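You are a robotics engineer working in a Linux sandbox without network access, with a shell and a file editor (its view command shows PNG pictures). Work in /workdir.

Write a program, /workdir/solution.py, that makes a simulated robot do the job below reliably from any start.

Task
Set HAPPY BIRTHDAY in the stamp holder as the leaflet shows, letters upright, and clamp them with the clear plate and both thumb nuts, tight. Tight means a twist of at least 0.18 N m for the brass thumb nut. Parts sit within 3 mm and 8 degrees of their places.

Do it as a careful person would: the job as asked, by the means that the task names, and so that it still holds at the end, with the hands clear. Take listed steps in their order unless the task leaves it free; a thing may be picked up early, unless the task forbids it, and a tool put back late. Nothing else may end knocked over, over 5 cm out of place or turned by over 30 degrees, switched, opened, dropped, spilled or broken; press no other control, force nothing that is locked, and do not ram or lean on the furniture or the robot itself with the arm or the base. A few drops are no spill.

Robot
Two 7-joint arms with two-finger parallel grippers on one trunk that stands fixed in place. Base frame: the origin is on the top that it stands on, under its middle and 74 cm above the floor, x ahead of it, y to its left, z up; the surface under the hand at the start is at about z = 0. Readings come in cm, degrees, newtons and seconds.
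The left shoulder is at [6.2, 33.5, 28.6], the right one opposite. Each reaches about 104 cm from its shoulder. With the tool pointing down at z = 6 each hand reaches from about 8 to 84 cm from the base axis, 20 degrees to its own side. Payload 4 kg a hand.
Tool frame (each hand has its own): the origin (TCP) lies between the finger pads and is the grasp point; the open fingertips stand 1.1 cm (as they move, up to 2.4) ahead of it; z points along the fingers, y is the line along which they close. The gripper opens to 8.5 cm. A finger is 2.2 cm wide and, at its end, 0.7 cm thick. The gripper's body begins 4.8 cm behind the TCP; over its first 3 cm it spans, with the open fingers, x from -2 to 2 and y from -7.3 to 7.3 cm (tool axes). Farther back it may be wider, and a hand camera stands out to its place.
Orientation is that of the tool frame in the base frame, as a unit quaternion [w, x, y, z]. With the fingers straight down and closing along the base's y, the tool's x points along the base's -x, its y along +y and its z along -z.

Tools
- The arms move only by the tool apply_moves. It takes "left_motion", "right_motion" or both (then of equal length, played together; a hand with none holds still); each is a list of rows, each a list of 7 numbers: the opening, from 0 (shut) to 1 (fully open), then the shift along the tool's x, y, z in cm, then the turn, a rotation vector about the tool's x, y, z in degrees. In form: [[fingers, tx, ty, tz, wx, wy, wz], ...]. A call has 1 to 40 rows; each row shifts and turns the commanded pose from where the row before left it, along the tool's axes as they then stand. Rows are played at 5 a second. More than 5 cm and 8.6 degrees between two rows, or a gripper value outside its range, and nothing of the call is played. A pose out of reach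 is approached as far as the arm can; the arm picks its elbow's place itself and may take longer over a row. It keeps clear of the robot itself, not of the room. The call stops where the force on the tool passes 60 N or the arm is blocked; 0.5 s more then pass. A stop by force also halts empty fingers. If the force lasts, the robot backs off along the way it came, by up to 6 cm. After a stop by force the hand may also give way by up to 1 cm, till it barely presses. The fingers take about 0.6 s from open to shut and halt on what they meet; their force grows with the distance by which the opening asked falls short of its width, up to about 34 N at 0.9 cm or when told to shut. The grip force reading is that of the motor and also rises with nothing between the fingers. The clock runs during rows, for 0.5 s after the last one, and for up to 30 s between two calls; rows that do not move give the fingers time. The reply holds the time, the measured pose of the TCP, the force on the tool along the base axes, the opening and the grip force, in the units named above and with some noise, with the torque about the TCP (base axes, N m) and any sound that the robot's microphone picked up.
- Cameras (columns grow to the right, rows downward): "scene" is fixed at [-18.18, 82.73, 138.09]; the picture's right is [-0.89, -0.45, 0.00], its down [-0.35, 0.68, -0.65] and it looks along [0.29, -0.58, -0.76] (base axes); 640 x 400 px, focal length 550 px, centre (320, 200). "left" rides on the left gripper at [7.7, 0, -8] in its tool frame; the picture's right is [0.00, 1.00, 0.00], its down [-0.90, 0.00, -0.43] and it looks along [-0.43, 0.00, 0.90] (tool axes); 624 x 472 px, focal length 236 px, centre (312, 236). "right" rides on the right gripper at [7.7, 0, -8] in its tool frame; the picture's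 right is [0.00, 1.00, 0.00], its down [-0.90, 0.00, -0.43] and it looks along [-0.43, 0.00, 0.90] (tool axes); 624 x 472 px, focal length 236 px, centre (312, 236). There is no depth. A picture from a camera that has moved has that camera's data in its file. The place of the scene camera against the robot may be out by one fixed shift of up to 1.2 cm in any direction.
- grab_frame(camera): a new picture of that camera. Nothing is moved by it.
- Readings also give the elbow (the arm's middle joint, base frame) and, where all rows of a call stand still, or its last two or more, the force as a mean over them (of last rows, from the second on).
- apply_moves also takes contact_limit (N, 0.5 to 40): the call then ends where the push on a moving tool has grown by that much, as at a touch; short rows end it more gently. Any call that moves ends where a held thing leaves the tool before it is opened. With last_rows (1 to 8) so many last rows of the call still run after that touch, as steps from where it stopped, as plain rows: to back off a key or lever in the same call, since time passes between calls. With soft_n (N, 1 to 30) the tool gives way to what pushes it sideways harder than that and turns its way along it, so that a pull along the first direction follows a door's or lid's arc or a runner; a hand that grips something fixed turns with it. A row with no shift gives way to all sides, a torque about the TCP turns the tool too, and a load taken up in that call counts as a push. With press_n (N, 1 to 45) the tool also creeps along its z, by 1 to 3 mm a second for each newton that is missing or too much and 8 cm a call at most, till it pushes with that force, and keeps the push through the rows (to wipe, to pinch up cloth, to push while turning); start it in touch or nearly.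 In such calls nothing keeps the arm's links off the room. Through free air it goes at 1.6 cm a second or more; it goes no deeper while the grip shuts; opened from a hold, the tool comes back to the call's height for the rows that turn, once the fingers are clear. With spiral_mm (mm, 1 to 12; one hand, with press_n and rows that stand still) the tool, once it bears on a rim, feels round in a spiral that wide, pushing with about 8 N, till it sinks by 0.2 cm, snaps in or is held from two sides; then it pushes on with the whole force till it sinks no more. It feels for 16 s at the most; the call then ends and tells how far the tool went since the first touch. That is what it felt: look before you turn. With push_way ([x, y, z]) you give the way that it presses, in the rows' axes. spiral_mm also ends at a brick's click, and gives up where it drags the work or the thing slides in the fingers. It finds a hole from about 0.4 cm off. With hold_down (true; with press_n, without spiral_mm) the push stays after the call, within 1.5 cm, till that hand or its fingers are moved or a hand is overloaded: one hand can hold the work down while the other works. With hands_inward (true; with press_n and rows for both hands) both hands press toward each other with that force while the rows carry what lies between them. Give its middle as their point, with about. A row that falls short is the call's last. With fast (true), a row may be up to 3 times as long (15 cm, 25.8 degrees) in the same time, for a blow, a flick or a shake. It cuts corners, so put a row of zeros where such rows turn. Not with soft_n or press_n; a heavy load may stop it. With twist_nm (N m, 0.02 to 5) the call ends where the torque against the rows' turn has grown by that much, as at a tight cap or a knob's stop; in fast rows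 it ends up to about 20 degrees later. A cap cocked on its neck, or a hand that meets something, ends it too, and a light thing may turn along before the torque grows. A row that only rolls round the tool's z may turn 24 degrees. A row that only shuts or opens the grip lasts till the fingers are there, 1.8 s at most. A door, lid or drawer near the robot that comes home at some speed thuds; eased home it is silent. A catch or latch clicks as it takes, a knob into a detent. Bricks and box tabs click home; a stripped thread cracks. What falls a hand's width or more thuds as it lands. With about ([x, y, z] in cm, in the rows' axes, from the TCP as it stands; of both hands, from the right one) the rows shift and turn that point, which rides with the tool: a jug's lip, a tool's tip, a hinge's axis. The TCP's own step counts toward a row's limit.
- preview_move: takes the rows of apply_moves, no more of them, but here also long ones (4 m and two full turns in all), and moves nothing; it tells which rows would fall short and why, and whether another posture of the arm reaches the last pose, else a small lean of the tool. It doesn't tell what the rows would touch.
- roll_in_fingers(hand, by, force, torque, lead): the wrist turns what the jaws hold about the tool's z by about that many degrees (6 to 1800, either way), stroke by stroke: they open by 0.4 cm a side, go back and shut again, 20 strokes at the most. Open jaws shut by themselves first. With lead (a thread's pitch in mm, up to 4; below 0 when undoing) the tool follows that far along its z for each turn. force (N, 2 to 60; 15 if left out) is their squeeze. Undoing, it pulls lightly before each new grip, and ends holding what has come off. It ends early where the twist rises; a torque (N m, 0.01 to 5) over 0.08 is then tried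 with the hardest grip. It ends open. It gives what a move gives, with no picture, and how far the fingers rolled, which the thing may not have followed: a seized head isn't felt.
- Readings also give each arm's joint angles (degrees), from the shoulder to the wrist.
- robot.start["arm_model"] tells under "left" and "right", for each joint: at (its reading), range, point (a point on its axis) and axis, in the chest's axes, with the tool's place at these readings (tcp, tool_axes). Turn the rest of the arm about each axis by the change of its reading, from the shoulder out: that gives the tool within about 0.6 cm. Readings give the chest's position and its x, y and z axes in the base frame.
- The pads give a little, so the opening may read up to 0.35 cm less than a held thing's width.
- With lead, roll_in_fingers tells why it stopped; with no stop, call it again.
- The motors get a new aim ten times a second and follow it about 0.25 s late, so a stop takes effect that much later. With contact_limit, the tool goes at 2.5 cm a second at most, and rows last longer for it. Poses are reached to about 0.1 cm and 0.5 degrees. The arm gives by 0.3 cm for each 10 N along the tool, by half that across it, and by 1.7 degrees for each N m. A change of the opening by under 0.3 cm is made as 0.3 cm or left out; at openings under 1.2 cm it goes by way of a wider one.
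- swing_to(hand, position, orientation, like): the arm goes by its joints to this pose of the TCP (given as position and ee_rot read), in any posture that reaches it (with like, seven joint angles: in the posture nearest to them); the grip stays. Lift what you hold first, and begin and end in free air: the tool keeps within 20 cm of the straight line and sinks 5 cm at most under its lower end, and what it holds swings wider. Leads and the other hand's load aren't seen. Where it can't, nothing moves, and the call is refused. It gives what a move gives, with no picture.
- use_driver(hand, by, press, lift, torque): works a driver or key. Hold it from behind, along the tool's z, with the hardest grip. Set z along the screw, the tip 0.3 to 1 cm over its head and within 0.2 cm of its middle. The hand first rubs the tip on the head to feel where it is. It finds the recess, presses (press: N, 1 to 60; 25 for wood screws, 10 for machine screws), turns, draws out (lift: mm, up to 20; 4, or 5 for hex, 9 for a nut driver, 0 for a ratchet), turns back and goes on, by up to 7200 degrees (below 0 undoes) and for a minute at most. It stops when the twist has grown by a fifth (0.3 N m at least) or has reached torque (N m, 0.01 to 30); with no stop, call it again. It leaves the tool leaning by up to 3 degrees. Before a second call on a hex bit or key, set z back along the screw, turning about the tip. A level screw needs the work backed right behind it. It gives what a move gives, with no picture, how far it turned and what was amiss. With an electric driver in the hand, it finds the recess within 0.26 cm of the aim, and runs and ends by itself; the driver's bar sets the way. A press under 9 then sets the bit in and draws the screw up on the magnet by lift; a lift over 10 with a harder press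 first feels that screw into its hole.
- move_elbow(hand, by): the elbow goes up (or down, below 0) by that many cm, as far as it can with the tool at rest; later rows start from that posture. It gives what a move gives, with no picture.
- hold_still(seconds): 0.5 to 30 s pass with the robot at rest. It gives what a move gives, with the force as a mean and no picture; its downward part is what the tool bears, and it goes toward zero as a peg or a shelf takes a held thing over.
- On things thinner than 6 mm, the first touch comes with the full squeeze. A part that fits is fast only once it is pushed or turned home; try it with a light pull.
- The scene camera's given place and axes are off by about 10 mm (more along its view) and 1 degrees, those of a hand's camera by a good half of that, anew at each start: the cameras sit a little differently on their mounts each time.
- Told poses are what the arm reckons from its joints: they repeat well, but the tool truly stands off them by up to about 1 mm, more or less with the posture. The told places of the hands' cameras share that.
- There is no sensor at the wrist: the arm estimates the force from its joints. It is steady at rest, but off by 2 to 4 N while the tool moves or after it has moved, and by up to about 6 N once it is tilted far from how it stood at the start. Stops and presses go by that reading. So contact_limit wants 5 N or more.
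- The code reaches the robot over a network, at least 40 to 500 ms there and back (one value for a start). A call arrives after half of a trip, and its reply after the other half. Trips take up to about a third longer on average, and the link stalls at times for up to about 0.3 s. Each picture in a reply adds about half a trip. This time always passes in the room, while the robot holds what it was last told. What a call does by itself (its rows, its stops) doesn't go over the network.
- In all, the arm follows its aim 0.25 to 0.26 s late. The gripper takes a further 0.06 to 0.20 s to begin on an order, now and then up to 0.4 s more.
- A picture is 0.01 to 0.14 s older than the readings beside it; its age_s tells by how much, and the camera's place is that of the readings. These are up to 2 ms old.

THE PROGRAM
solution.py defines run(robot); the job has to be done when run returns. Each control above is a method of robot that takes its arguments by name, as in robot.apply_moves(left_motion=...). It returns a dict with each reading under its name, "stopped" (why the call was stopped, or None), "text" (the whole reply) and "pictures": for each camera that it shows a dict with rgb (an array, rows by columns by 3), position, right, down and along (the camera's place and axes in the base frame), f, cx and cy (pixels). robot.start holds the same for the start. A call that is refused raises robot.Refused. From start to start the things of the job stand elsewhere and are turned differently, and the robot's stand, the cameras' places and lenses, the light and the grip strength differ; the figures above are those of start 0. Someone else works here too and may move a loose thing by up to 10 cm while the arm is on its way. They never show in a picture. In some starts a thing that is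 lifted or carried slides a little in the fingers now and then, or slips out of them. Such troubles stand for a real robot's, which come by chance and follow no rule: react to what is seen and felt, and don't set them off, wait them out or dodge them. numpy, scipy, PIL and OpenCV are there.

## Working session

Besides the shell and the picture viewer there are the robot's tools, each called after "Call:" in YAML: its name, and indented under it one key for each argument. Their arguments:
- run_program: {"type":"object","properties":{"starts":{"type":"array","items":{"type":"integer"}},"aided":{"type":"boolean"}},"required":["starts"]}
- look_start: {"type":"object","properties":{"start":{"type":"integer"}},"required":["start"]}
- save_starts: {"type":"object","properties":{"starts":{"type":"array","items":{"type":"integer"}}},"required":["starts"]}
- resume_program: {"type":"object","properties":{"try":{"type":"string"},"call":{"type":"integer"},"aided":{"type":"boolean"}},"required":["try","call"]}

Start 0 reads:
t: 0.0
left_position: [54.3, 0.97, 29.19]
left_ee_rot: [0.0, 0.0, 1.0, 0.0]
left_ft_force: [0.0, 0.0, 0.0]
left_moment: [0.0, 0.0, 0.0]
left_finger_gap: 8.53
left_gripper_force: 0.0
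left_joint angles: [27.2, 40.0, -14.6, 52.5, 9.3, 88.4, 141.2]
left_elbow: [30.21, 21.18, 60.87]
right_position: [46.56, -36.39, 27.42]
right_ee_rot: [0.001, -0.001, 1.0, -0.001]
right_ft_force: [0.0, 0.0, 0.0]
right_moment: [0.0, 0.0, 0.0]
right_finger_gap: 8.53
right_gripper_force: 0.0
right_joint angles: [38.5, 21.9, 61.0, 96.3, -19.9, 73.5, -153.6]
right_elbow: [19.18, -23.59, 67.42]
chest position: [0.01, -0.01, 28.57]
chest axes: [[1.0, 0.0004, 0.0], [-0.0004, 1.0, 0.0], [0.0, 0.0, 1.0]]
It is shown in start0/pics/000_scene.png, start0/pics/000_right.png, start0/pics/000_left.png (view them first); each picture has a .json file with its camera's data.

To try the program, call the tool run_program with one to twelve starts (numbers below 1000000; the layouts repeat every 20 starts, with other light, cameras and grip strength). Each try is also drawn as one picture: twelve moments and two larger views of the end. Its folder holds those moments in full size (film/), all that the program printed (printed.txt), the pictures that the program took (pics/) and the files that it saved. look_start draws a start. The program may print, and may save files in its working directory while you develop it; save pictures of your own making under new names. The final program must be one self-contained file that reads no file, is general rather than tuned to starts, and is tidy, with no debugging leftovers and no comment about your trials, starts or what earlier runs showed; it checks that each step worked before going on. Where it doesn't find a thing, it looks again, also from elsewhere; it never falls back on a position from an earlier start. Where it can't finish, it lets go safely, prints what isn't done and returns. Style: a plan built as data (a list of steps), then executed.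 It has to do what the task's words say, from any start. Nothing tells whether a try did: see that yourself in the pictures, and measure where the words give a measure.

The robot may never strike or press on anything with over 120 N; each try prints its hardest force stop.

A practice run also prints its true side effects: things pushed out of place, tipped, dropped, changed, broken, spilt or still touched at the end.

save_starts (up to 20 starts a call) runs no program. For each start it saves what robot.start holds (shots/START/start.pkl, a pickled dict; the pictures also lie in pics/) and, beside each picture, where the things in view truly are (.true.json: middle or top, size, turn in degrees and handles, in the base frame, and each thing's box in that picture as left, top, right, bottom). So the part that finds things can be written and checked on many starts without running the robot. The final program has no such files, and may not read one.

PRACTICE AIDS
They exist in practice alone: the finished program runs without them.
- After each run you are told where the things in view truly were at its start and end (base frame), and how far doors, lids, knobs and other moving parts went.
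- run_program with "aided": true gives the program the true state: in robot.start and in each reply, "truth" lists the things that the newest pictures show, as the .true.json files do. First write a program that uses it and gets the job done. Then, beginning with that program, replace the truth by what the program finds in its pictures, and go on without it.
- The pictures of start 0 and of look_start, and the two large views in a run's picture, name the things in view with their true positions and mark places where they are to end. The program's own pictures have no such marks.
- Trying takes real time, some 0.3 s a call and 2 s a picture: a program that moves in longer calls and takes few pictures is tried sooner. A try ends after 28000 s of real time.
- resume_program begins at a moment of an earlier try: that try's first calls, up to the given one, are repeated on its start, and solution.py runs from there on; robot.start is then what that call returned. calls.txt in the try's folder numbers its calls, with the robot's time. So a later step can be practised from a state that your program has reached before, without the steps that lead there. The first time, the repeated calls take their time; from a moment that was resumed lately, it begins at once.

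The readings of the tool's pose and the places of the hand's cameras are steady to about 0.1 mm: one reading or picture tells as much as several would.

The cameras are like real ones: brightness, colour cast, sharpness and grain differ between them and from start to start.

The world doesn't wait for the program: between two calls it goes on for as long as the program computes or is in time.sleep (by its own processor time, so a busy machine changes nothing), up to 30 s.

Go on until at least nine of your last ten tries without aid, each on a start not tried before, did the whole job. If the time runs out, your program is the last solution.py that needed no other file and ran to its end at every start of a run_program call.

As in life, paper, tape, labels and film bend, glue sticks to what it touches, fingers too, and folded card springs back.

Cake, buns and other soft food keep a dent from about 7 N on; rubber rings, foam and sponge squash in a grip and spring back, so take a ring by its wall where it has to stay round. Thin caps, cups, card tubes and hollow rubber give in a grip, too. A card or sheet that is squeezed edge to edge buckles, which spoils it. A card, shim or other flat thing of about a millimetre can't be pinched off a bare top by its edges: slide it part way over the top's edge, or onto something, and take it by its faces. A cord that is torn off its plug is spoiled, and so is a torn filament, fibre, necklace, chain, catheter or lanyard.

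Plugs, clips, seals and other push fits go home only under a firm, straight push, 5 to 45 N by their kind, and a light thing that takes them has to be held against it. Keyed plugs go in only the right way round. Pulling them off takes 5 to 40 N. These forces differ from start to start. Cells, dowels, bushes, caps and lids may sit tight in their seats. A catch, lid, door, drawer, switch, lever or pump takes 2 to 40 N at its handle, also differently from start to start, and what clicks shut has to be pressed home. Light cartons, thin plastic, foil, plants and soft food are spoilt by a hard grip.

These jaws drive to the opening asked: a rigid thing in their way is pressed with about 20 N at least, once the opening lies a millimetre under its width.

```bash
cd /workdir; ls -laR . | head -50; cat start0/pics/*.json; nproc; free -g; python3 -c "import cv2, scipy, numpy; print(cv2.__version__, scipy.__version__, numpy.__version__)"
```

```text
.:
total 16
drwxr-xr-x  4 agent agent 4096 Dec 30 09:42 .
drwxr-xr-x 22 root  root  4096 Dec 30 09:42 ..
drwxr-xr-x  2 agent agent 4096 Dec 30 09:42 pics
drwxr-xr-x  3 agent agent 4096 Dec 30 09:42 start0

./pics:
total 8
drwxr-xr-x 2 agent agent 4096 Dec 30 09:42 .
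drwxr-xr-x 4 agent agent 4096 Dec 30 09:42 ..

./start0:
total 12
drwxr-xr-x 3 agent agent 4096 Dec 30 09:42 .
drwxr-xr-x 4 agent agent 4096 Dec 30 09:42 ..
drwxr-xr-x 2 agent agent 4096 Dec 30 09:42 pics

./start0/pics:
total 1168
drwxr-xr-x 2 agent agent   4096 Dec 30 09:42 .
drwxr-xr-x 3 agent agent   4096 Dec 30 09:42 ..
-rw-r--r-- 1 agent agent    190 Jan  1  1970 000_left.json
-rw-r--r-- 1 agent agent 399664 Jan  1  1970 000_left.png
-rw-r--r-- 1 agent agent    188 Jan  1  1970 000_right.json
-rw-r--r-- 1 agent agent 383410 Jan  1  1970 000_right.png
-rw-r--r-- 1 agent agent    197 Jan  1  1970 000_scene.json
-rw-r--r-- 1 agent agent 387555 Jan  1  1970 000_scene.png
{"position": [46.58, 1.0, 37.19], "right": [-0.0012, 1.0, 0.0005], "down": [0.9029, 0.0009, 0.4299], "along": [0.4298, 0.0009, -0.9029], "f": 235.5, "cx": 312.0, "cy": 236.0, "age_s": 0.031}{"position": [38.85, -36.44, 35.38], "right": [-0.0011, 1.0, 0.0], "down": [0.9019, 0.0011, 0.432], "along": [0.432, 0.0005, -0.9019], "f": 235.5, "cx": 312.0, "cy": 236.0, "age_s": 0.029}{"position": [-18.18, 82.73, 138.09], "right": [-0.8907, -0.4546, 0.0], "down": [-0.3466, 0.679, -0.6472], "along": [0.2942, -0.5764, -0.7623], "f": 549.5, "cx": 320.0, "cy": 200.0, "age_s": 0.045}2
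               total        used        free      shared  buff/cache   available
Mem:               3           0           3           0           0           3
Swap:              0           0           0
4.12.0 1.16.1 2.3.5
```

View /workdir/start0/pics/000_scene.png

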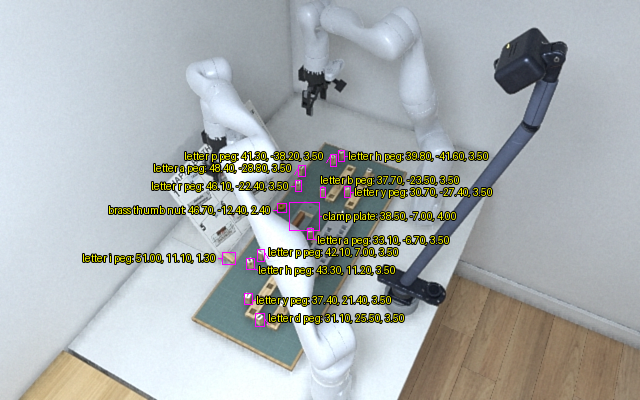

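View /workdir/start0/pics/000_right.png

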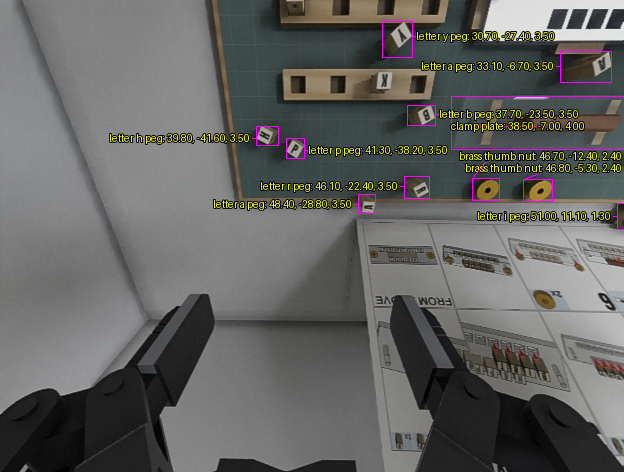

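View /workdir/start0/pics/000_left.png

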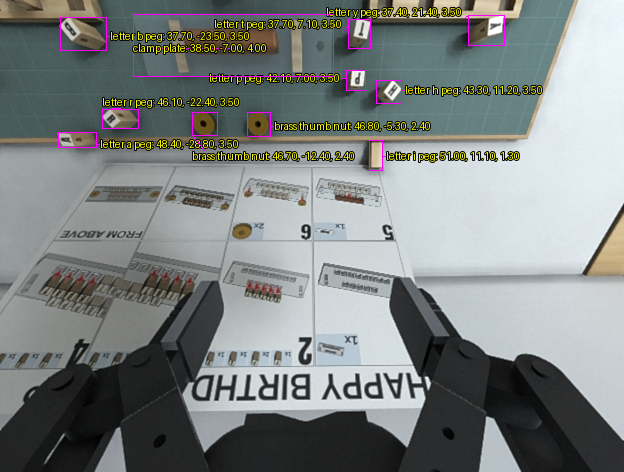

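Call:
save_starts:
  starts: [0,1,2,3,4,5,6,7,8,9,10,11,12,13,14,15,16,17,18,19]

```text
shots/0: start.pkl, pics/000_scene.true.json, pics/000_right.true.json, pics/000_left.true.json
shots/1: start.pkl, pics/000_scene.true.json, pics/000_right.true.json, pics/000_left.true.json
shots/2: start.pkl, pics/000_scene.true.json, pics/000_right.true.json, pics/000_left.true.json
shots/3: start.pkl, pics/000_scene.true.json, pics/000_right.true.json, pics/000_left.true.json
shots/4: start.pkl, pics/000_scene.true.json, pics/000_right.true.json, pics/000_left.true.json
shots/5: start.pkl, pics/000_scene.true.json, pics/000_right.true.json, pics/000_left.true.json
shots/6: start.pkl, pics/000_scene.true.json, pics/000_right.true.json, pics/000_left.true.json
shots/7: start.pkl, pics/000_scene.true.json, pics/000_right.true.json, pics/000_left.true.json
shots/8: start.pkl, pics/000_scene.true.json, pics/000_right.true.json, pics/000_left.true.json
shots/9: start.pkl, pics/000_scene.true.json, pics/000_right.true.json, pics/000_left.true.json
shots/10: start.pkl, pics/000_scene.true.json, pics/000_right.true.json, pics/000_left.true.json
shots/11: start.pkl, pics/000_scene.true.json, pics/000_right.true.json, pics/000_left.true.json
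shots/12: start.pkl, pics/000_scene.true.json, pics/000_right.true.json, pics/000_left.true.json
shots/13: start.pkl, pics/000_scene.true.json, pics/000_right.true.json, pics/000_left.true.json
shots/14: start.pkl, pics/000_scene.true.json, pics/000_right.true.json, pics/000_left.true.json
shots/15: start.pkl, pics/000_scene.true.json, pics/000_right.true.json, pics/000_left.true.json
shots/16: start.pkl, pics/000_scene.true.json, pics/000_right.true.json, pics/000_left.true.json
shots/17: start.pkl, pics/000_scene.true.json, pics/000_right.true.json, pics/000_left.true.json
shots/18: start.pkl, pics/000_scene.true.json, pics/000_right.true.json, pics/000_left.true.json
shots/19: start.pkl, pics/000_scene.true.json, pics/000_right.true.json, pics/000_left.true.json
```

Call:
look_start:
  start: 1

```text
t: 0.0
left_position: [45.88, -2.81, 36.45]
left_ee_rot: [0.0, 0.0, 1.0, 0.0]
left_ft_force: [0.0, 0.0, 0.0]
left_moment: [0.0, 0.0, 0.0]
left_finger_gap: 8.52
left_gripper_force: 0.0
left_joint angles: [36.3, 32.7, -12.0, 51.8, 6.5, 96.0, 134.2]
left_elbow: [24.62, 20.0, 64.0]
right_position: [47.1, -51.45, 30.66]
right_ee_rot: [0.0, -0.001, 1.0, -0.001]
right_ft_force: [0.0, 0.0, 0.0]
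right_moment: [0.0, 0.0, 0.0]
right_finger_gap: 8.52
right_gripper_force: 0.0
right_joint angles: [4.1, 22.6, 42.5, 83.3, -15.3, 79.9, -141.0]
right_elbow: [22.61, -32.49, 67.3]
chest position: [0.01, 0.01, 28.58]
chest axes: [[1.0, 0.0004, 0.0], [-0.0004, 1.0, 0.0], [0.0, 0.0, 1.0]]
head pan, tilt: [-6.8, 59.7]
pictures: runs/002_start1/pics/000_scene.png, runs/002_start1/pics/000_right.png, runs/002_start1/pics/000_left.png
```

```bash
cd /workdir; ls shots/0 shots/0/pics; python3 -c "
import json,pickle
for c in ['scene','left']:
    print(c)
    d=json.load(open(f'shots/0/pics/000_{c}.true.json'))
    print(type(d))
    for t in (d if isinstance(d,list) else d.items()): print(t)
s=pickle.load(open('shots/0/start.pkl','rb'))
for k,v in s.items():
    if k!='pictures': print(k,':',v)
for k,v in s['pictures'].items(): print(k,{a:(b if a!='rgb' else b.shape) for a,b in v.items()})
"
```

```text
shots/0:
pics
start.pkl

shots/0/pics:
000_left.json
000_left.png
000_left.true.json
000_right.json
000_right.png
000_right.true.json
000_scene.json
000_scene.png
000_scene.true.json
scene
<class 'dict'>
('time_s', 0.0)
('things', [{'name': 'letter h peg', 'centre': [43.3, 11.2, 3.5], 'size': [1.5, 1.5, 4.0], 'yaw': 52.0, 'tilt': 0, 'foot_top_z': [1.5, 5.5], 'box': [246, 258, 254, 269]}, {'name': 'letter a peg', 'centre': [48.4, -28.8, 3.5], 'size': [1.5, 1.5, 4.0], 'yaw': 177.0, 'tilt': 0, 'foot_top_z': [1.5, 5.5], 'box': [298, 165, 305, 176]}, {'name': 'letter p peg', 'centre': [42.1, 7.0, 3.5], 'size': [1.5, 1.5, 4.0], 'yaw': -93.0, 'tilt': 0, 'foot_top_z': [1.5, 5.5], 'box': [257, 249, 264, 261]}, {'name': 'letter p peg', 'centre': [41.3, -38.2, 3.5], 'size': [1.5, 1.5, 4.0], 'yaw': 57.0, 'tilt': 0, 'foot_top_z': [1.5, 5.5], 'box': [330, 154, 336, 166]}, {'name': 'letter y peg',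 'centre': [37.4, 21.4, 3.5], 'size': [1.5, 1.5, 4.0], 'yaw': -169.0, 'tilt': 0, 'foot_top_z': [1.5, 5.5], 'box': [244, 293, 252, 304]}, {'name': 'letter b peg', 'centre': [37.7, -23.5, 3.5], 'size': [1.5, 1.5, 4.0], 'yaw': -60.0, 'tilt': 0, 'foot_top_z': [1.5, 5.5], 'box': [320, 187, 325, 197]}, {'name': 'letter i peg', 'centre': [51.0, 11.1, 1.3], 'size': [1.5, 1.5, 4.0], 'yaw': -1.0, 'tilt': 65, 'foot_top_z': [-0.2, 2.8], 'box': [222, 252, 235, 264]}, {'name': 'letter r peg', 'centre': [46.1, -22.4, 3.5], 'size': [1.5, 1.5, 4.0], 'yaw': 33.0, 'tilt': 0, 'foot_top_z': [1.5, 5.5], 'box': [295, 180, 301, 191]}, {'name': 'letter t peg', 'centre': [37.7, 7.1, 3.5], 'size': [1.5, 1.5, 4.0], 'yaw': -100.0, 'tilt': 0, 'foot_top_z': [1.5, 5.5]}, {'name': 'letter h peg', 'centre': [39.8, -41.6, 3.5], 'size': [1.5, 1.5, 4.0], 'yaw': 153.0, 'tilt': 0, 'foot_top_z': [1.5, 5.5], 'box': [338, 150, 344, 161]}, {'name': 'letter d peg', 'centre': [31.1, 25.5, 3.5], 'size': [1.5, 1.5, 4.0], 'yaw': 164.0, 'tilt': 0, 'foot_top_z': [1.5, 5.5], 'box': [255, 313, 264, 326]}, {'name': 'letter a peg', 'centre': [33.1, -6.7, 3.5], 'size': [1.5, 1.5, 4.0], 'yaw': -52.0, 'tilt': 0, 'foot_top_z': [1.5, 5.5], 'box': [307, 228, 313, 239]}, {'name': 'letter y peg', 'centre': [30.7, -27.4, 3.5], 'size': [1.5, 1.5, 4.0], 'yaw': -50.0, 'tilt': 0, 'foot_top_z': [1.5, 5.5], 'box': [344, 186, 350, 197]}, {'name': 'clamp plate', 'centre': [38.5, -7.0, 4.0], 'size': [22.4, 5.8, 3.3], 'yaw': -90.0, 'tilt': 0, 'foot_top_z': [2.3, 5.6], 'box': [289, 201, 319, 232]}, {'name': 'brass thumb nut', 'centre': [46.8, -5.3, 2.4], 'size': [2.8, 2.8, 1.7], 'yaw': -175.0, 'tilt': 0, 'foot_top_z': [1.5, 3.2]}, {'name': 'brass thumb nut', 'centre': [46.7, -12.4, 2.4], 'size': [2.8, 2.8, 1.7], 'yaw': -154.0, 'tilt': 0, 'foot_top_z':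 [1.5, 3.2], 'box': [277, 203, 286, 212]}])
left
<class 'dict'>
('time_s', 0.0)
('things', [{'name': 'letter h peg', 'centre': [43.3, 11.2, 3.5], 'size': [1.5, 1.5, 4.0], 'yaw': 52.0, 'tilt': 0, 'foot_top_z': [1.5, 5.5], 'box': [376, 80, 401, 103]}, {'name': 'letter a peg', 'centre': [48.4, -28.8, 3.5], 'size': [1.5, 1.5, 4.0], 'yaw': 177.0, 'tilt': 0, 'foot_top_z': [1.5, 5.5], 'box': [58, 132, 96, 147]}, {'name': 'letter p peg', 'centre': [42.1, 7.0, 3.5], 'size': [1.5, 1.5, 4.0], 'yaw': -93.0, 'tilt': 0, 'foot_top_z': [1.5, 5.5], 'box': [346, 70, 365, 90]}, {'name': 'letter p peg', 'centre': [41.3, -38.2, 3.5], 'size': [1.5, 1.5, 4.0], 'yaw': 57.0, 'tilt': 0, 'foot_top_z': [1.5, 5.5]}, {'name': 'letter y peg', 'centre': [37.4, 21.4, 3.5], 'size': [1.5, 1.5, 4.0], 'yaw': -169.0, 'tilt': 0, 'foot_top_z': [1.5, 5.5], 'box': [468, 15, 504, 45]}, {'name': 'letter b peg', 'centre': [37.7, -23.5, 3.5], 'size': [1.5, 1.5, 4.0], 'yaw': -60.0, 'tilt': 0, 'foot_top_z': [1.5, 5.5], 'box': [60, 17, 106, 50]}, {'name': 'letter i peg', 'centre': [51.0, 11.1, 1.3], 'size': [1.5, 1.5, 4.0], 'yaw': -1.0, 'tilt': 65, 'foot_top_z': [-0.2, 2.8], 'box': [369, 140, 382, 170]}, {'name': 'letter r peg', 'centre': [46.1, -22.4, 3.5], 'size': [1.5, 1.5, 4.0], 'yaw': 33.0, 'tilt': 0, 'foot_top_z': [1.5, 5.5], 'box': [102, 109, 138, 128]}, {'name': 'letter t peg', 'centre': [37.7, 7.1, 3.5], 'size': [1.5, 1.5, 4.0], 'yaw': -100.0, 'tilt': 0, 'foot_top_z': [1.5, 5.5], 'box': [348, 19, 370, 48]}, {'name': 'letter h peg', 'centre': [39.8, -41.6, 3.5], 'size': [1.5, 1.5, 4.0], 'yaw': 153.0, 'tilt': 0, 'foot_top_z': [1.5, 5.5]}, {'name': 'letter d peg', 'centre': [31.1, 25.5, 3.5], 'size': [1.5, 1.5, 4.0], 'yaw': 164.0, 'tilt': 0, 'foot_top_z': [1.5, 5.5]}, {'name': 'letter a peg', 'centre': [33.1, -6.7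, 3.5], 'size': [1.5, 1.5, 4.0], 'yaw': -52.0, 'tilt': 0, 'foot_top_z': [1.5, 5.5]}, {'name': 'letter y peg', 'centre': [30.7, -27.4, 3.5], 'size': [1.5, 1.5, 4.0], 'yaw': -50.0, 'tilt': 0, 'foot_top_z': [1.5, 5.5]}, {'name': 'clamp plate', 'centre': [38.5, -7.0, 4.0], 'size': [22.4, 5.8, 3.3], 'yaw': -90.0, 'tilt': 0, 'foot_top_z': [2.3, 5.6], 'box': [133, 14, 333, 76]}, {'name': 'brass thumb nut', 'centre': [46.8, -5.3, 2.4], 'size': [2.8, 2.8, 1.7], 'yaw': -175.0, 'tilt': 0, 'foot_top_z': [1.5, 3.2], 'box': [247, 112, 270, 136]}, {'name': 'brass thumb nut', 'centre': [46.7, -12.4, 2.4], 'size': [2.8, 2.8, 1.7], 'yaw': -154.0, 'tilt': 0, 'foot_top_z': [1.5, 3.2], 'box': [192, 112, 217, 135]}])
stopped : None
text : t: 0.0
left_position: [54.3, 0.97, 29.19]
left_ee_rot: [0.0, 0.0, 1.0, 0.0]
left_ft_force: [0.0, 0.0, 0.0]
left_moment: [0.0, 0.0, 0.0]
left_finger_gap: 8.53
left_gripper_force: 0.0
left_joint angles: [27.2, 40.0, -14.6, 52.5, 9.3, 88.4, 141.2]
left_elbow: [30.21, 21.18, 60.87]
right_position: [46.56, -36.39, 27.42]
right_ee_rot: [0.001, -0.001, 1.0, -0.001]
right_ft_force: [0.0, 0.0, 0.0]
right_moment: [0.0, 0.0, 0.0]
right_finger_gap: 8.53
right_gripper_force: 0.0
right_joint angles: [38.5, 21.9, 61.0, 96.3, -19.9, 73.5, -153.6]
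right_elbow: [19.18, -23.59, 67.42]
chest position: [0.01, -0.01, 28.57]
chest axes: [[1.0, 0.0004, 0.0], [-0.0004, 1.0, 0.0], [0.0, 0.0, 1.0]]
t : 0.0
left_position : [54.3, 0.97, 29.19]
left_ee_rot : [0.0, 0.0, 1.0, 0.0]
left_ft_force : [0.0, 0.0, 0.0]
left_moment : [0.0, 0.0, 0.0]
left_finger_gap : 8.53
left_gripper_force : 0.0
left_joint angles : [27.2, 40.0, -14.6, 52.5, 9.3, 88.4, 141.2]
left_elbow : [30.21, 21.18, 60.87]
right_position : [46.56, -36.39, 27.42]
right_ee_rot : [0.001, -0.001, 1.0, -0.001]
right_ft_force : [0.0, 0.0, 0.0]
right_moment : [0.0, 0.0, 0.0]
right_finger_gap : 8.53
right_gripper_force : 0.0
right_joint angles : [38.5, 21.9, 61.0, 96.3, -19.9, 73.5, -153.6]
right_elbow : [19.18, -23.59, 67.42]
chest position : [0.01, -0.01, 28.57]
chest axes : [[1.0, 0.0004, 0.0], [-0.0004, 1.0, 0.0], [0.0, 0.0, 1.0]]
arm_model : {'left': {'at': [27.18, 40.05, -14.64, 52.47, 9.32, 88.43, 141.24], 'range': [[-175.0, 175.0], [-126.0, 126.0], [-175.0, 175.0], [2.0, 145.0], [-175.0, 175.0], [-117.0, 117.0], [-175.0, 175.0]], 'point': [[6.0, 33.0, -12.83], [6.25, 33.48, 0.0], [18.58, 27.86, 16.11], [30.23, 21.19, 32.32], [46.09, 7.66, 31.85], [54.34, 1.02, 31.56], [54.32, 0.99, 14.82]], 'axis': [[0.0, 0.0, -1.0], [0.4567, 0.8896, 0.0], [0.5724, -0.2939, 0.7655], [0.614, 0.7724, -0.1626], [0.7797, -0.6256, -0.0273], [0.6258, 0.78, -0.0007], [-0.0004, -0.0006, -1.0]], 'slides': [False, False, False, False, False, False, False], 'tcp': [54.31, 0.98, 0.61], 'tool_axes': [[-1.0, -0.0003, 0.0004], [-0.0003, 1.0, -0.0006], [-0.0004, -0.0006, -1.0]]}, 'right': {'at': [38.54, 21.91, 60.98, 96.28, -19.88, 73.52, -153.56], 'range': [[-175.0, 175.0], [-126.0, 126.0], [-175.0, 175.0], [2.0, 145.0], [-175.0, 175.0], [-117.0, 117.0], [-175.0, 175.0]], 'point': [[6.0, -33.0, -12.83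], [6.33, -33.42, 0.0], [12.87, -29.03, 19.52], [19.22, -23.57, 38.83], [37.35, -31.9, 32.76], [46.47, -36.4, 29.78], [46.51, -36.41, 13.03]], 'axis': [[0.0, 0.0, 1.0], [-0.6231, 0.7822, 0.0], [-0.2919, -0.2325, -0.9278], [0.3324, 0.8849, -0.3263], [-0.8595, 0.4266, 0.2814], [0.4446, 0.8957, 0.0], [-0.0021, 0.001, 1.0]], 'slides': [False, False, False, False, False, False, False], 'tcp': [46.54, -36.42, -1.17], 'tool_axes': [[-1.0, -0.0008, -0.0021], [-0.0008, 1.0, -0.001], [0.0021, -0.001, -1.0]]}}
scene {'position': array([-18.18,  82.73, 138.09]), 'right': array([-0.8907, -0.4546,  0.    ]), 'down': array([-0.3466,  0.679 , -0.6472]), 'along': array([ 0.2942, -0.5764, -0.7623]), 'f': 549.5, 'cx': 320.0, 'cy': 200.0, 'age_s': 0.045, 'rgb': (400, 640, 3)}
right {'position': array([ 38.85, -36.44,  35.38]), 'right': array([-0.0011,  1.    ,  0.    ]), 'down': array([0.9019, 0.0011, 0.432 ]), 'along': array([ 4.320e-01,  5.000e-04, -9.019e-01]), 'f': 235.5, 'cx': 312.0, 'cy': 236.0, 'age_s': 0.029, 'rgb': (472, 624, 3)}
left {'position': array([46.58,  1.  , 37.19]), 'right': array([-1.2e-03,  1.0e+00,  5.0e-04]), 'down': array([9.029e-01, 9.000e-04, 4.299e-01]), 'along': array([ 4.298e-01,  9.000e-04, -9.029e-01]), 'f': 235.5, 'cx': 312.0, 'cy': 236.0, 'age_s': 0.031, 'rgb': (472, 624, 3)}
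```

View /workdir/runs/002_start1/pics/000_scene.png

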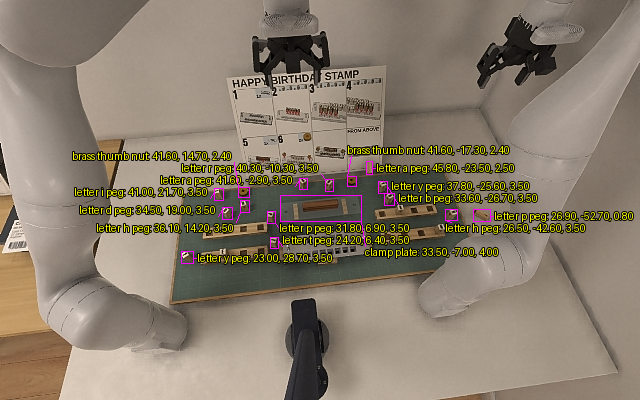

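View /workdir/runs/002_start1/pics/000_left.png

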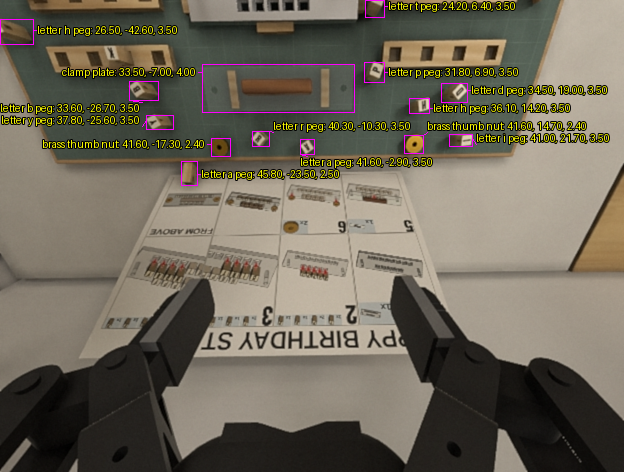

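```bash
cd /workdir; cat > lib0.py <<'E'
import json,pickle,numpy as np
def things(s):
    out={}
    for c in ['scene','left','right']:
        d=json.load(open(f'shots/{s}/pics/000_{c}.true.json'))
        for t in d['things']:
            out[(t['name'],tuple(t['centre']))]=t
    return list(out.values())
E
python3 -c "
from lib0 import *
for s in range(20):
    T=things(s)
    st=pickle.load(open(f'shots/{s}/start.pkl','rb'))
    print('START',s,len(T),'L',st['left_position'],'R',st['right_position'],'cam',st['pictures']['scene']['position'],st['pictures']['scene']['f'], st['pictures']['left']['f'], 'head' if any('head' in k for k in st) else '')
    print('  ',' '.join(f\"{t['name'].replace('letter ','').replace(' peg','').replace('brass thumb ','').replace('clamp ','')}({t['centre'][0]:.0f},{t['centre'][1]:.0f})\" + (f\"[z{t['centre'][2]} tilt{t['tilt']} yaw{t['yaw']}]\" if t['tilt'] or ('peg' in t['name'] and t['centre'][2]!=3.5) or 'plate' in t['name'] or ('nut' in t['name'] and t['centre'][2]!=2.4) else '') for t in T))
"
python3 -c "
from PIL import Image
for k in range(2):
  W=Image.new('RGB',(640*3,400*4))
  for i in range(10):
    W.paste(Image.open(f'shots/{k*10+i}/pics/000_scene.png'),((i%3)*640,(i//3)*400))
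  W.save(f'/tmp/m{k}.png')
"
```

```text
START 0 16 L [54.3, 0.97, 29.19] R [46.56, -36.39, 27.42] cam [-18.18  82.73 138.09] 549.5 235.5 
   h(43,11) a(48,-29) p(42,7) p(41,-38) y(37,21) b(38,-24) i(51,11)[z1.3 tilt65 yaw-1.0] r(46,-22) t(38,7) h(40,-42) d(31,26) a(33,-7) y(31,-27) plate(38,-7)[z4.0 tilt0 yaw-90.0] nut(47,-5) nut(47,-12)
START 1 16 L [45.88, -2.81, 36.45] R [47.1, -51.45, 30.66] cam [-7.99 -0.96 78.63] 304.7 235.5 head
   h(36,14) a(46,-24)[z2.5 tilt54 yaw2.0] p(32,7) p(27,-53)[z0.8 tilt90 yaw137.0] y(23,29) b(34,-27) i(41,22) r(40,-10) t(24,6) h(26,-43) d(34,19) a(42,-3) y(38,-26) plate(34,-7)[z4.0 tilt0 yaw-90.0] nut(42,15) nut(42,-17)
START 2 16 L [44.13, 12.87, 34.51] R [42.59, -17.31, 34.23] cam [ -7.99 -35.43  89.29] 549.5 235.5 
   h(38,20) a(41,-24) p(28,20)[z3.7 tilt0 yaw-90.0] p(30,-36) y(30,39) b(30,-15) i(47,29) r(45,-14) t(33,-0) h(47,-26) d(42,26) a(31,20) y(33,-4) plate(38,3)[z4.0 tilt0 yaw-90.0] nut(45,15) nut(44,-7)
START 3 16 L [50.48, 20.18, 25.75] R [43.59, -14.57, 32.89] cam [-8.73 37.34 84.1 ] 490.0 235.5 
   h(32,21) a(35,-28) p(39,18) p(36,-22) y(25,30) b(28,9) i(43,25) r(36,-7) t(40,22) h(26,-28) d(43,16) a(40,8) y(26,-6) plate(34,8)[z4.0 tilt0 yaw-90.0] nut(26,23) nut(40,4)
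START 4 16 L [45.29, 8.1, 32.77] R [48.77, -23.95, 26.54] cam [-12.59 -50.06  80.08] 549.5 235.5 
   h(26,17) a(43,-26) p(28,12) p(34,-27) y(22,33) b(28,-16) i(33,37) r(32,-20) t(38,12) h(38,-37) d(25,30) a(28,5) y(39,-13) plate(34,-2)[z4.0 tilt0 yaw-90.0] nut(34,16) nut(40,-8)
START 5 16 L [52.27, 27.33, 27.3] R [43.43, -14.84, 29.98] cam [  8.42   8.07 103.61] 530.9 235.5 
   h(41,28) a(50,-17)[z2.0 tilt0 yaw-179.0] p(44,10) p(26,-28) y(38,41) b(46,-1) i(41,39) r(34,-6) t(26,22) h(41,-16) d(44,34) a(44,14) y(28,-9)[z3.7 tilt0 yaw-90.0] plate(38,8)[z4.0 tilt0 yaw-90.0] nut(47,25) nut(47,-12)
START 6 16 L [36.44, 9.36, 34.92] R [49.05, -23.54, 29.13] cam [-10.64 -38.59  83.5 ] 549.5 235.5 
   h(33,1) a(47,-22) p(45,15) p(30,-33) y(32,34)[z2.3 tilt90 yaw-169.0] b(28,-19)[z3.7 tilt0 yaw-90.0] i(26,36) r(33,9) t(45,2) h(48,-10) d(38,33) a(46,24) y(44,-8) plate(38,3)[z4.0 tilt0 yaw-90.0] nut(44,18) nut(39,-17)
START 7 16 L [36.93, 7.44, 32.1] R [47.35, -26.64, 33.5] cam [-56.22  93.84 123.04] 549.5 235.5 
   h(41,17) a(27,-26) p(33,13) p(25,-38) y(40,26) b(26,-22) i(23,36) r(24,-16) t(28,12) h(44,-25) d(26,37) a(28,-10) y(33,-19) plate(34,-2)[z4.0 tilt0 yaw-90.0] nut(42,1) nut(40,-12)
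START 8 16 L [44.27, 12.49, 25.47] R [49.16, -23.18, 26.75] cam [ -8.   -37.95  86.32] 523.9 235.5 
   h(39,24) p(34,20) p(33,-25) y(33,27) b(28,-11) i(32,37) r(41,4) t(39,17) h(35,-28) d(38,37) a(30,20)[z3.7 tilt0 yaw-90.0] y(40,-15) plate(34,3)[z4.0 tilt0 yaw-90.0] nut(42,10) nut(36,-16) stamp leaflet(56,-5)
START 9 16 L [45.62, 5.86, 36.43] R [36.52, -27.92, 34.83] cam [-33.69  79.18  90.4 ] 549.5 235.5 
   h(41,18) a(43,-10) p(40,4) p(36,-39) y(32,20) b(40,-3) i(36,36) r(27,-17) t(41,13) h(26,-29) d(38,28) a(28,-7) y(42,-19) plate(34,-2)[z4.0 tilt0 yaw-90.0] nut(36,17) nut(34,-22)
START 10 16 L [43.03, 16.25, 30.77] R [47.3, -26.69, 30.47] cam [ -7.95 -39.36  84.49] 436.8 235.5 
   h(46,15) a(46,-20) p(31,18) p(38,-31) y(48,19) b(28,-14)[z3.7 tilt0 yaw-177.0] i(48,30) r(42,-18) t(38,18) h(26,-31) d(38,30) a(46,-8) y(38,-14) plate(38,3)[z4.0 tilt0 yaw-90.0] nut(47,-1) nut(46,6)
START 11 16 L [45.55, 6.13, 36.49] R [35.29, -29.48, 35.27] cam [ -9.64 -42.5   88.93] 415.5 235.5 
   h(33,11) a(38,-38) p(26,12)[z2.3 tilt90 yaw-171.0] p(26,-35) y(36,28) b(42,-15) i(36,36) r(42,-6) t(37,17) h(37,-27) d(27,38) a(41,6) y(26,-22) plate(34,-2)[z4.0 tilt0 yaw-90.0] nut(41,14) nut(33,-20)
START 12 16 L [42.89, 16.56, 31.48] R [49.85, -21.61, 27.11] cam [ 12.36 -18.53 100.47] 492.9 235.5 
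   h(51,18) a(47,-36) p(41,11) p(53,-6) y(44,33) b(43,-23) i(45,20) r(49,-3) t(38,-2) h(44,-29) d(31,36) a(49,15) y(49,-13) plate(44,-2)[z4.0 tilt0 yaw-90.0] nut(50,7) nut(50,-22)
START 13 16 L [42.13, 18.44, 35.87] R [49.17, -23.23, 30.8] cam [-4.91  5.59 98.61] 484.8 235.5 
   h(34,18) a(24,-32) p(22,20)[z3.7 tilt0 yaw-90.0] p(34,-28) y(30,43) b(42,-2) i(22,37) r(42,-12) t(26,18) h(38,-23) d(36,40) a(40,25) y(22,-14)[z3.7 tilt0 yaw-90.0] plate(34,3)[z4.0 tilt0 yaw-90.0] nut(42,9) nut(40,2)
START 14 16 L [45.21, 8.3, 33.8] R [46.67, -27.86, 31.43] cam [-70.63 103.53 101.32] 549.5 235.5 
   h(45,15) a(42,-28) p(33,13) p(42,-32) y(31,43) b(30,-10) i(32,33) r(43,-13) t(46,19) h(30,-33) d(46,26) a(31,22) y(44,-6) plate(38,3)[z4.0 tilt0 yaw-90.0] nut(47,7) nut(31,-16)
START 15 16 L [54.16, 4.04, 30.56] R [49.34, -53.9, 26.27] cam [-2.52 32.67 94.03] 494.4 235.5 
   h(37,12) a(37,-42) p(28,-21) p(42,-40) y(39,16) b(44,-13) i(44,27) r(37,-22) t(28,15)[z3.7 tilt0 yaw-90.0] h(39,-38) a(32,12) y(38,-26) plate(38,-7)[z4.0 tilt0 yaw-90.0] nut(46,-6) nut(44,-26) stamp leaflet(62,-10)
START 16 16 L [45.2, 8.35, 29.36] R [51.07, -31.21, 27.23] cam [-23.12 126.17 106.39] 549.5 235.5 
   h(51,-1) a(49,-22) p(49,12) p(53,-21) y(36,36) b(32,-19)[z3.7 tilt0 yaw-90.0] i(42,26) r(44,-14) t(38,-3) h(32,-34) d(41,37) a(35,25) y(52,-7) plate(44,3)[z4.0 tilt0 yaw-90.0] nut(49,19) nut(49,-14)
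START 17 16 L [45.65, 5.73, 36.45] R [44.79, -30.7, 29.28] cam [ 2.65  2.86 98.43] 549.5 235.5 
   h(43,13) a(38,-45) p(38,-6) p(53,-36) y(31,31) b(49,-15) i(34,28) r(49,-20) t(51,-5) h(48,-40) d(48,22) a(52,14) y(45,-26) plate(44,-7)[z4.0 tilt0 yaw-90.0] nut(46,8) nut(50,1)
START 18 16 L [44.22, 12.63, 34.04] R [47.06, -27.18, 28.66] cam [-10.45 -36.92  79.83] 498.4 235.5 
   h(33,10) a(26,-32) p(30,19) p(40,-22) y(41,32) b(46,-7) i(32,33) r(33,-2) t(33,7) h(39,-30) d(31,27) a(44,16) y(41,-18) plate(38,3)[z4.0 tilt0 yaw-90.0] nut(46,11) nut(46,-17)
START 19 16 L [54.11, -5.62, 28.31] R [44.91, -47.82, 28.29] cam [-15.25 104.4  117.31] 549.5 235.5 
   h(51,-4) a(36,-45) p(43,2) p(45,-50) y(45,13) b(39,-26) i(49,22) r(50,4) t(50,-9) h(31,-46) d(38,23) a(52,7) y(48,-27) plate(44,-12)[z4.0 tilt0 yaw-90.0] nut(46,7) nut(46,-34)
```

View /tmp/m0.png

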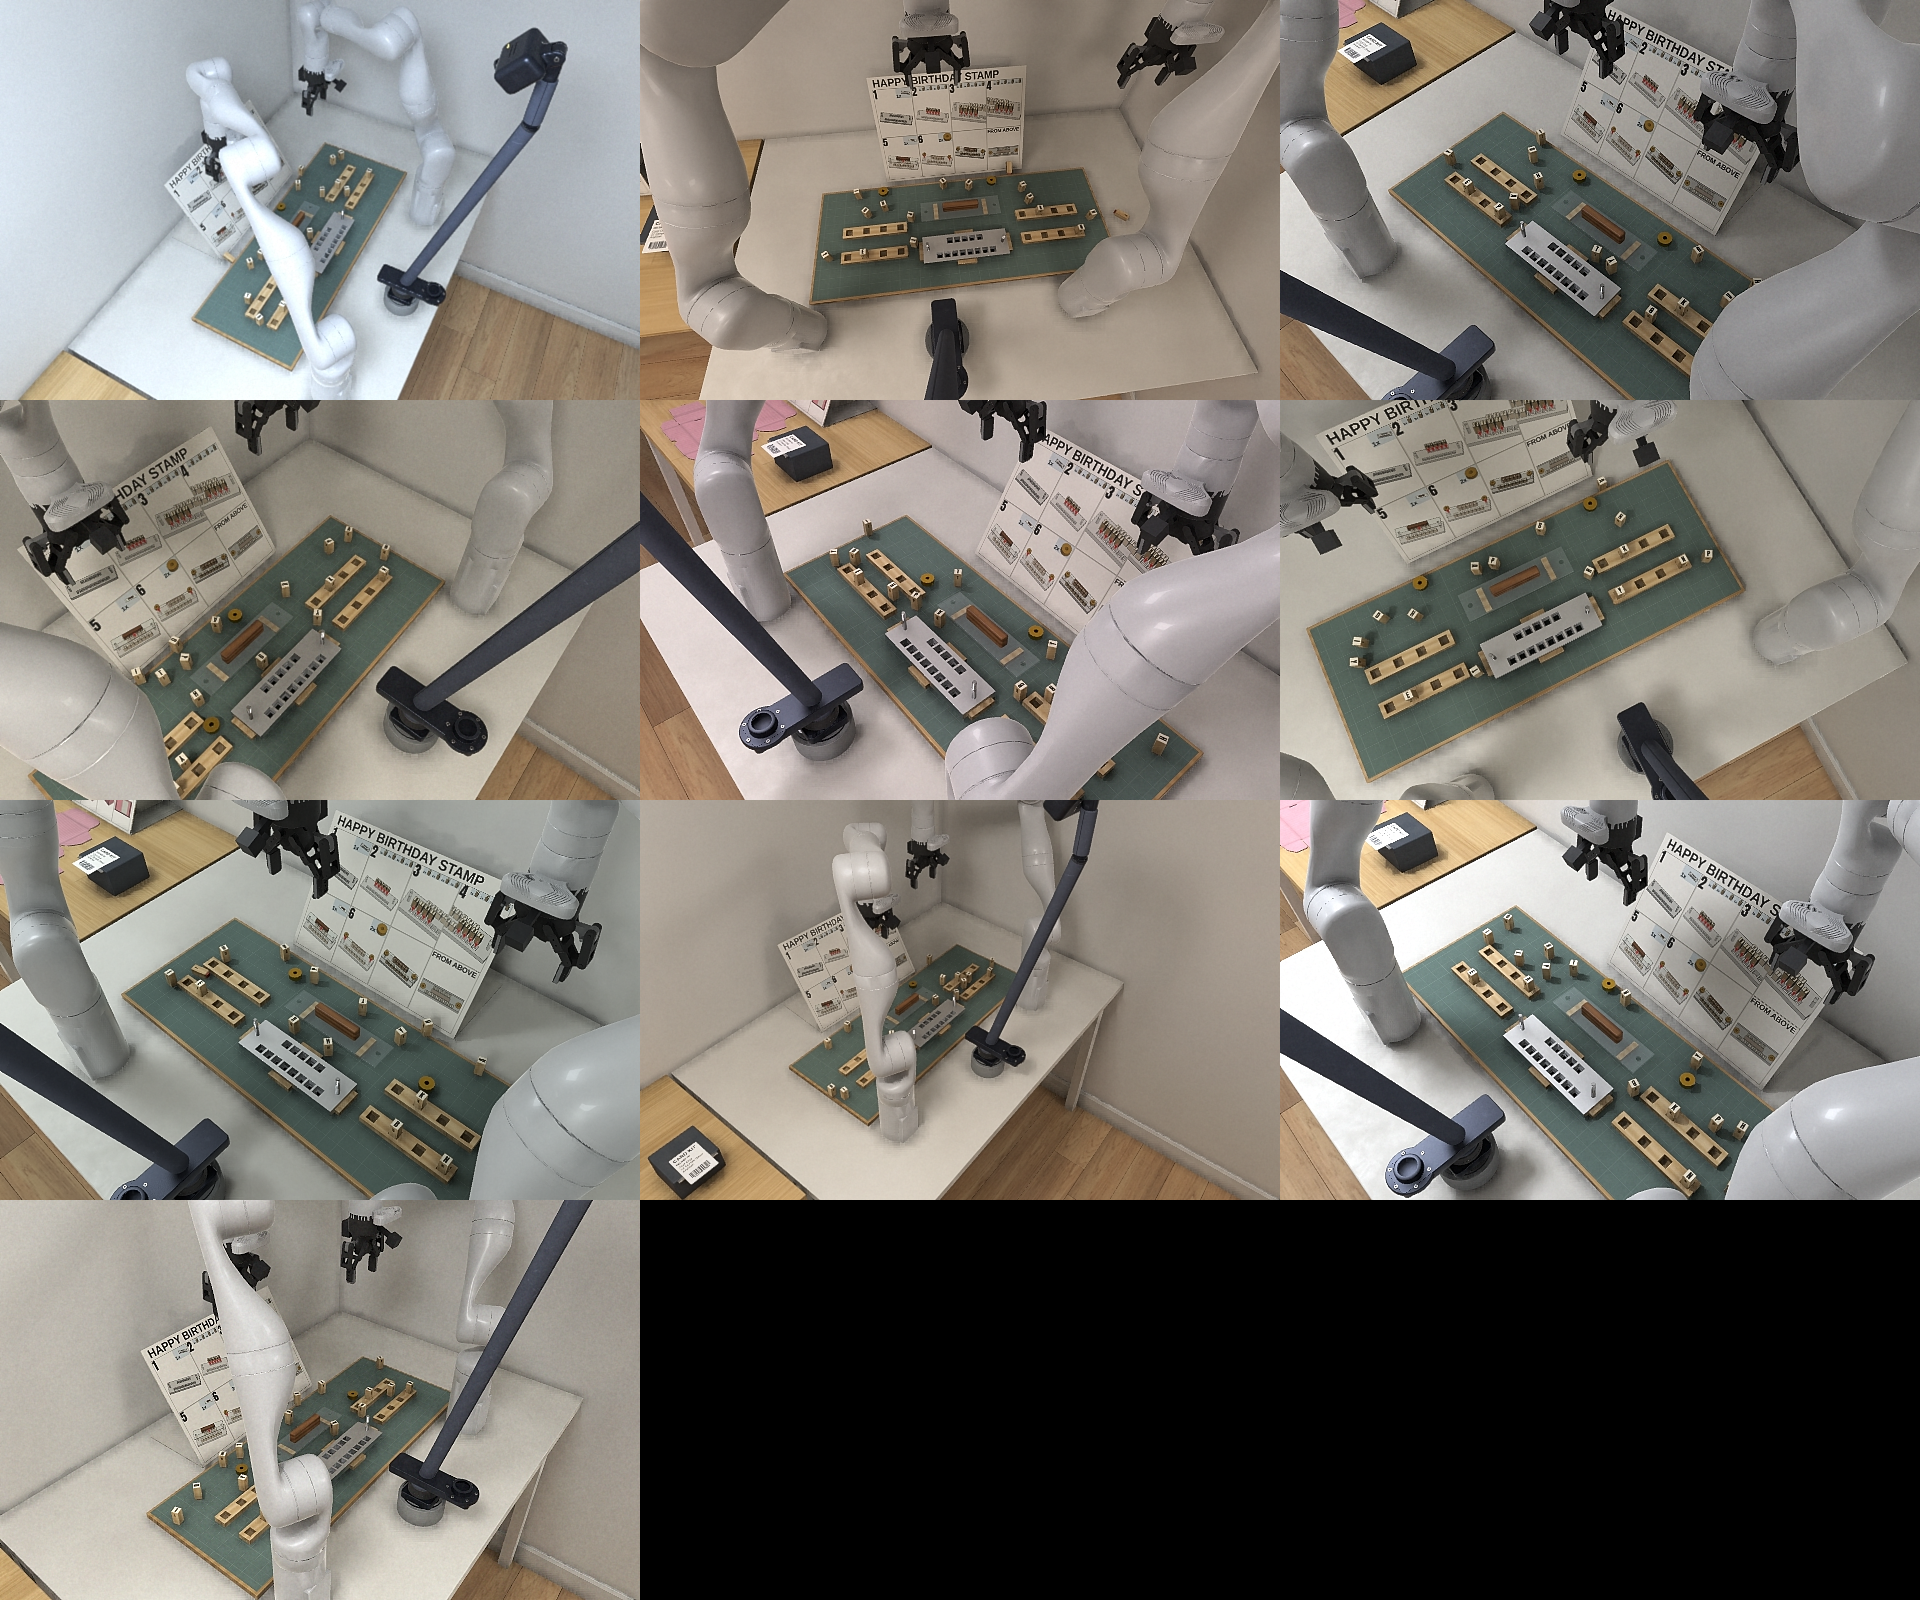

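```bash
cd /workdir; cat > explore_base.py <<'E'
import numpy as np, pickle, time
from scipy.spatial.transform import Rotation as Rot
from PIL import Image
DOWN=np.array([[-1.,0,0],[0,1,0],[0,0,-1]])
def Rz(a): return Rot.from_euler('z',a,degrees=True).as_matrix()
def Ry(a): return Rot.from_euler('y',a,degrees=True).as_matrix()
def Rx(a): return Rot.from_euler('x',a,degrees=True).as_matrix()
def q2R(q): return Rot.from_quat([q[1],q[2],q[3],q[0]]).as_matrix()
class B:
    def __init__(s,robot):
        s.r=robot; s.last=robot.start; s.g={'left':1.,'right':1.}; s.n=0
        s.cmd={h:s.pose(h) for h in s.g}
    def pose(s,h): return np.array(s.last[h+'_position']),q2R(s.last[h+'_ee_rot'])
    def rows(s,h,p,R,g,step=4.5,astep=8.):
        p0,R0=s.cmd[h]
        rv=Rot.from_matrix(R0.T@R).as_rotvec(degrees=True)
        n=int(max(1,np.ceil(np.linalg.norm(p-p0)/step),np.ceil(np.linalg.norm(rv)/astep)))
        out=[];Rc=R0
        for i in range(n):
            out.append([g,*(Rc.T@(p-p0)/n),*(rv/n)])
            Rc=Rc@Rot.from_rotvec(rv/n,degrees=True).as_matrix()
        return [[float(x) for x in r] for r in out]
    def go(s,h,p,R=None,g=None,step=4.5,astep=8.,**kw):
        p=np.array(p,float)
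        if R is None: R=s.cmd[h][1]
        if g is not None: s.g[h]=g
        rows=s.rows(h,p,R,s.g[h],step,astep)
        for i in range(0,len(rows),40):
            s.last=s.r.apply_moves(**{h+'_motion':rows[i:i+40]},**kw)
            if s.last['stopped']: break
        pp,RR=s.pose(h)
        e=np.linalg.norm(pp-p); ea=np.degrees(Rot.from_matrix(RR.T@R).magnitude())
        print(h,'go',p.round(2),'at',pp,'err %.2f %.2f'%(e,ea),'stop',s.last['stopped'],'F',s.last[h+'_ft_force'],'gap',s.last[h+'_finger_gap'],'pics',list(s.last.get('pictures',{})),'t',s.last['t'])
        s.cmd[h]=(p,R) if not s.last['stopped'] and e<0.5 else (pp,RR)
        return s.last
    def snap(s,h,name):
        r=s.r.grab_frame(camera=h); pic=r['pictures'][h]
        Image.fromarray(pic['rgb']).save(f'{name}.png')
        pickle.dump({k:v for k,v in r.items()},open(f'{name}.pkl','wb'))
        return pic
    def look(s,h,cam,target,up,name):
        cam=np.array(cam,float); a=np.array(target)-cam; a/=np.linalg.norm(a)
        d=np.array(up,float); d-=a*(d@a); d/=np.linalg.norm(d)
        r=np.cross(d,a)
        Ct=np.array([[0,1,0],[-.9026,0,-.4305],[-.4305,0,.9026]]).T
        R=np.c_[r,d,a]@Ct.T
        R=Rot.from_matrix(R).as_matrix()
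        s.go(h,cam-R@np.array([7.7,0,-8]),R)
        return s.snap(h,name)
E
cat explore_base.py > solution.py; cat >> solution.py <<'E'
def run(robot):
    b=B(robot)
    print([k for k in dir(robot) if not k.startswith('_')])
    r=b.go('right',[35,-45,30],DOWN)
    print(r['text']); print(r.keys())
    b.go('left',[40,0,30],DOWN)
    n=np.array([-0.9,0,0.43])
    b.look('left',[40,-10,28],[62,-10,14],[1,0,2],'leaf0')
    b.look('left',[47,-3,24],[62,-3,15],[1,0,2],'leaf1')
    b.look('left',[47,-17,24],[62,-17,15],[1,0,2],'leaf2')
    b.go('left',[35,-7,25],DOWN)
    b.snap('left','top0')
    b.look('left',[27,-7,22],[27,-7,0],[1,0,0],'top1')
    b.go('left',[27,-7,10],DOWN); b.snap('left','top2')
    b.go('left',[38,-7,10],DOWN); b.snap('left','top3')
    b.go('left',[46,-7,10],DOWN); b.snap('left','top4')
    b.go('left',[42,9,9],DOWN); b.snap('left','top5')
    b.go('left',[50,11,9],DOWN); b.snap('left','top6')
    b.go('left',[30,15,12],DOWN); b.snap('left','top7')
E
```

```text
(no output)
```

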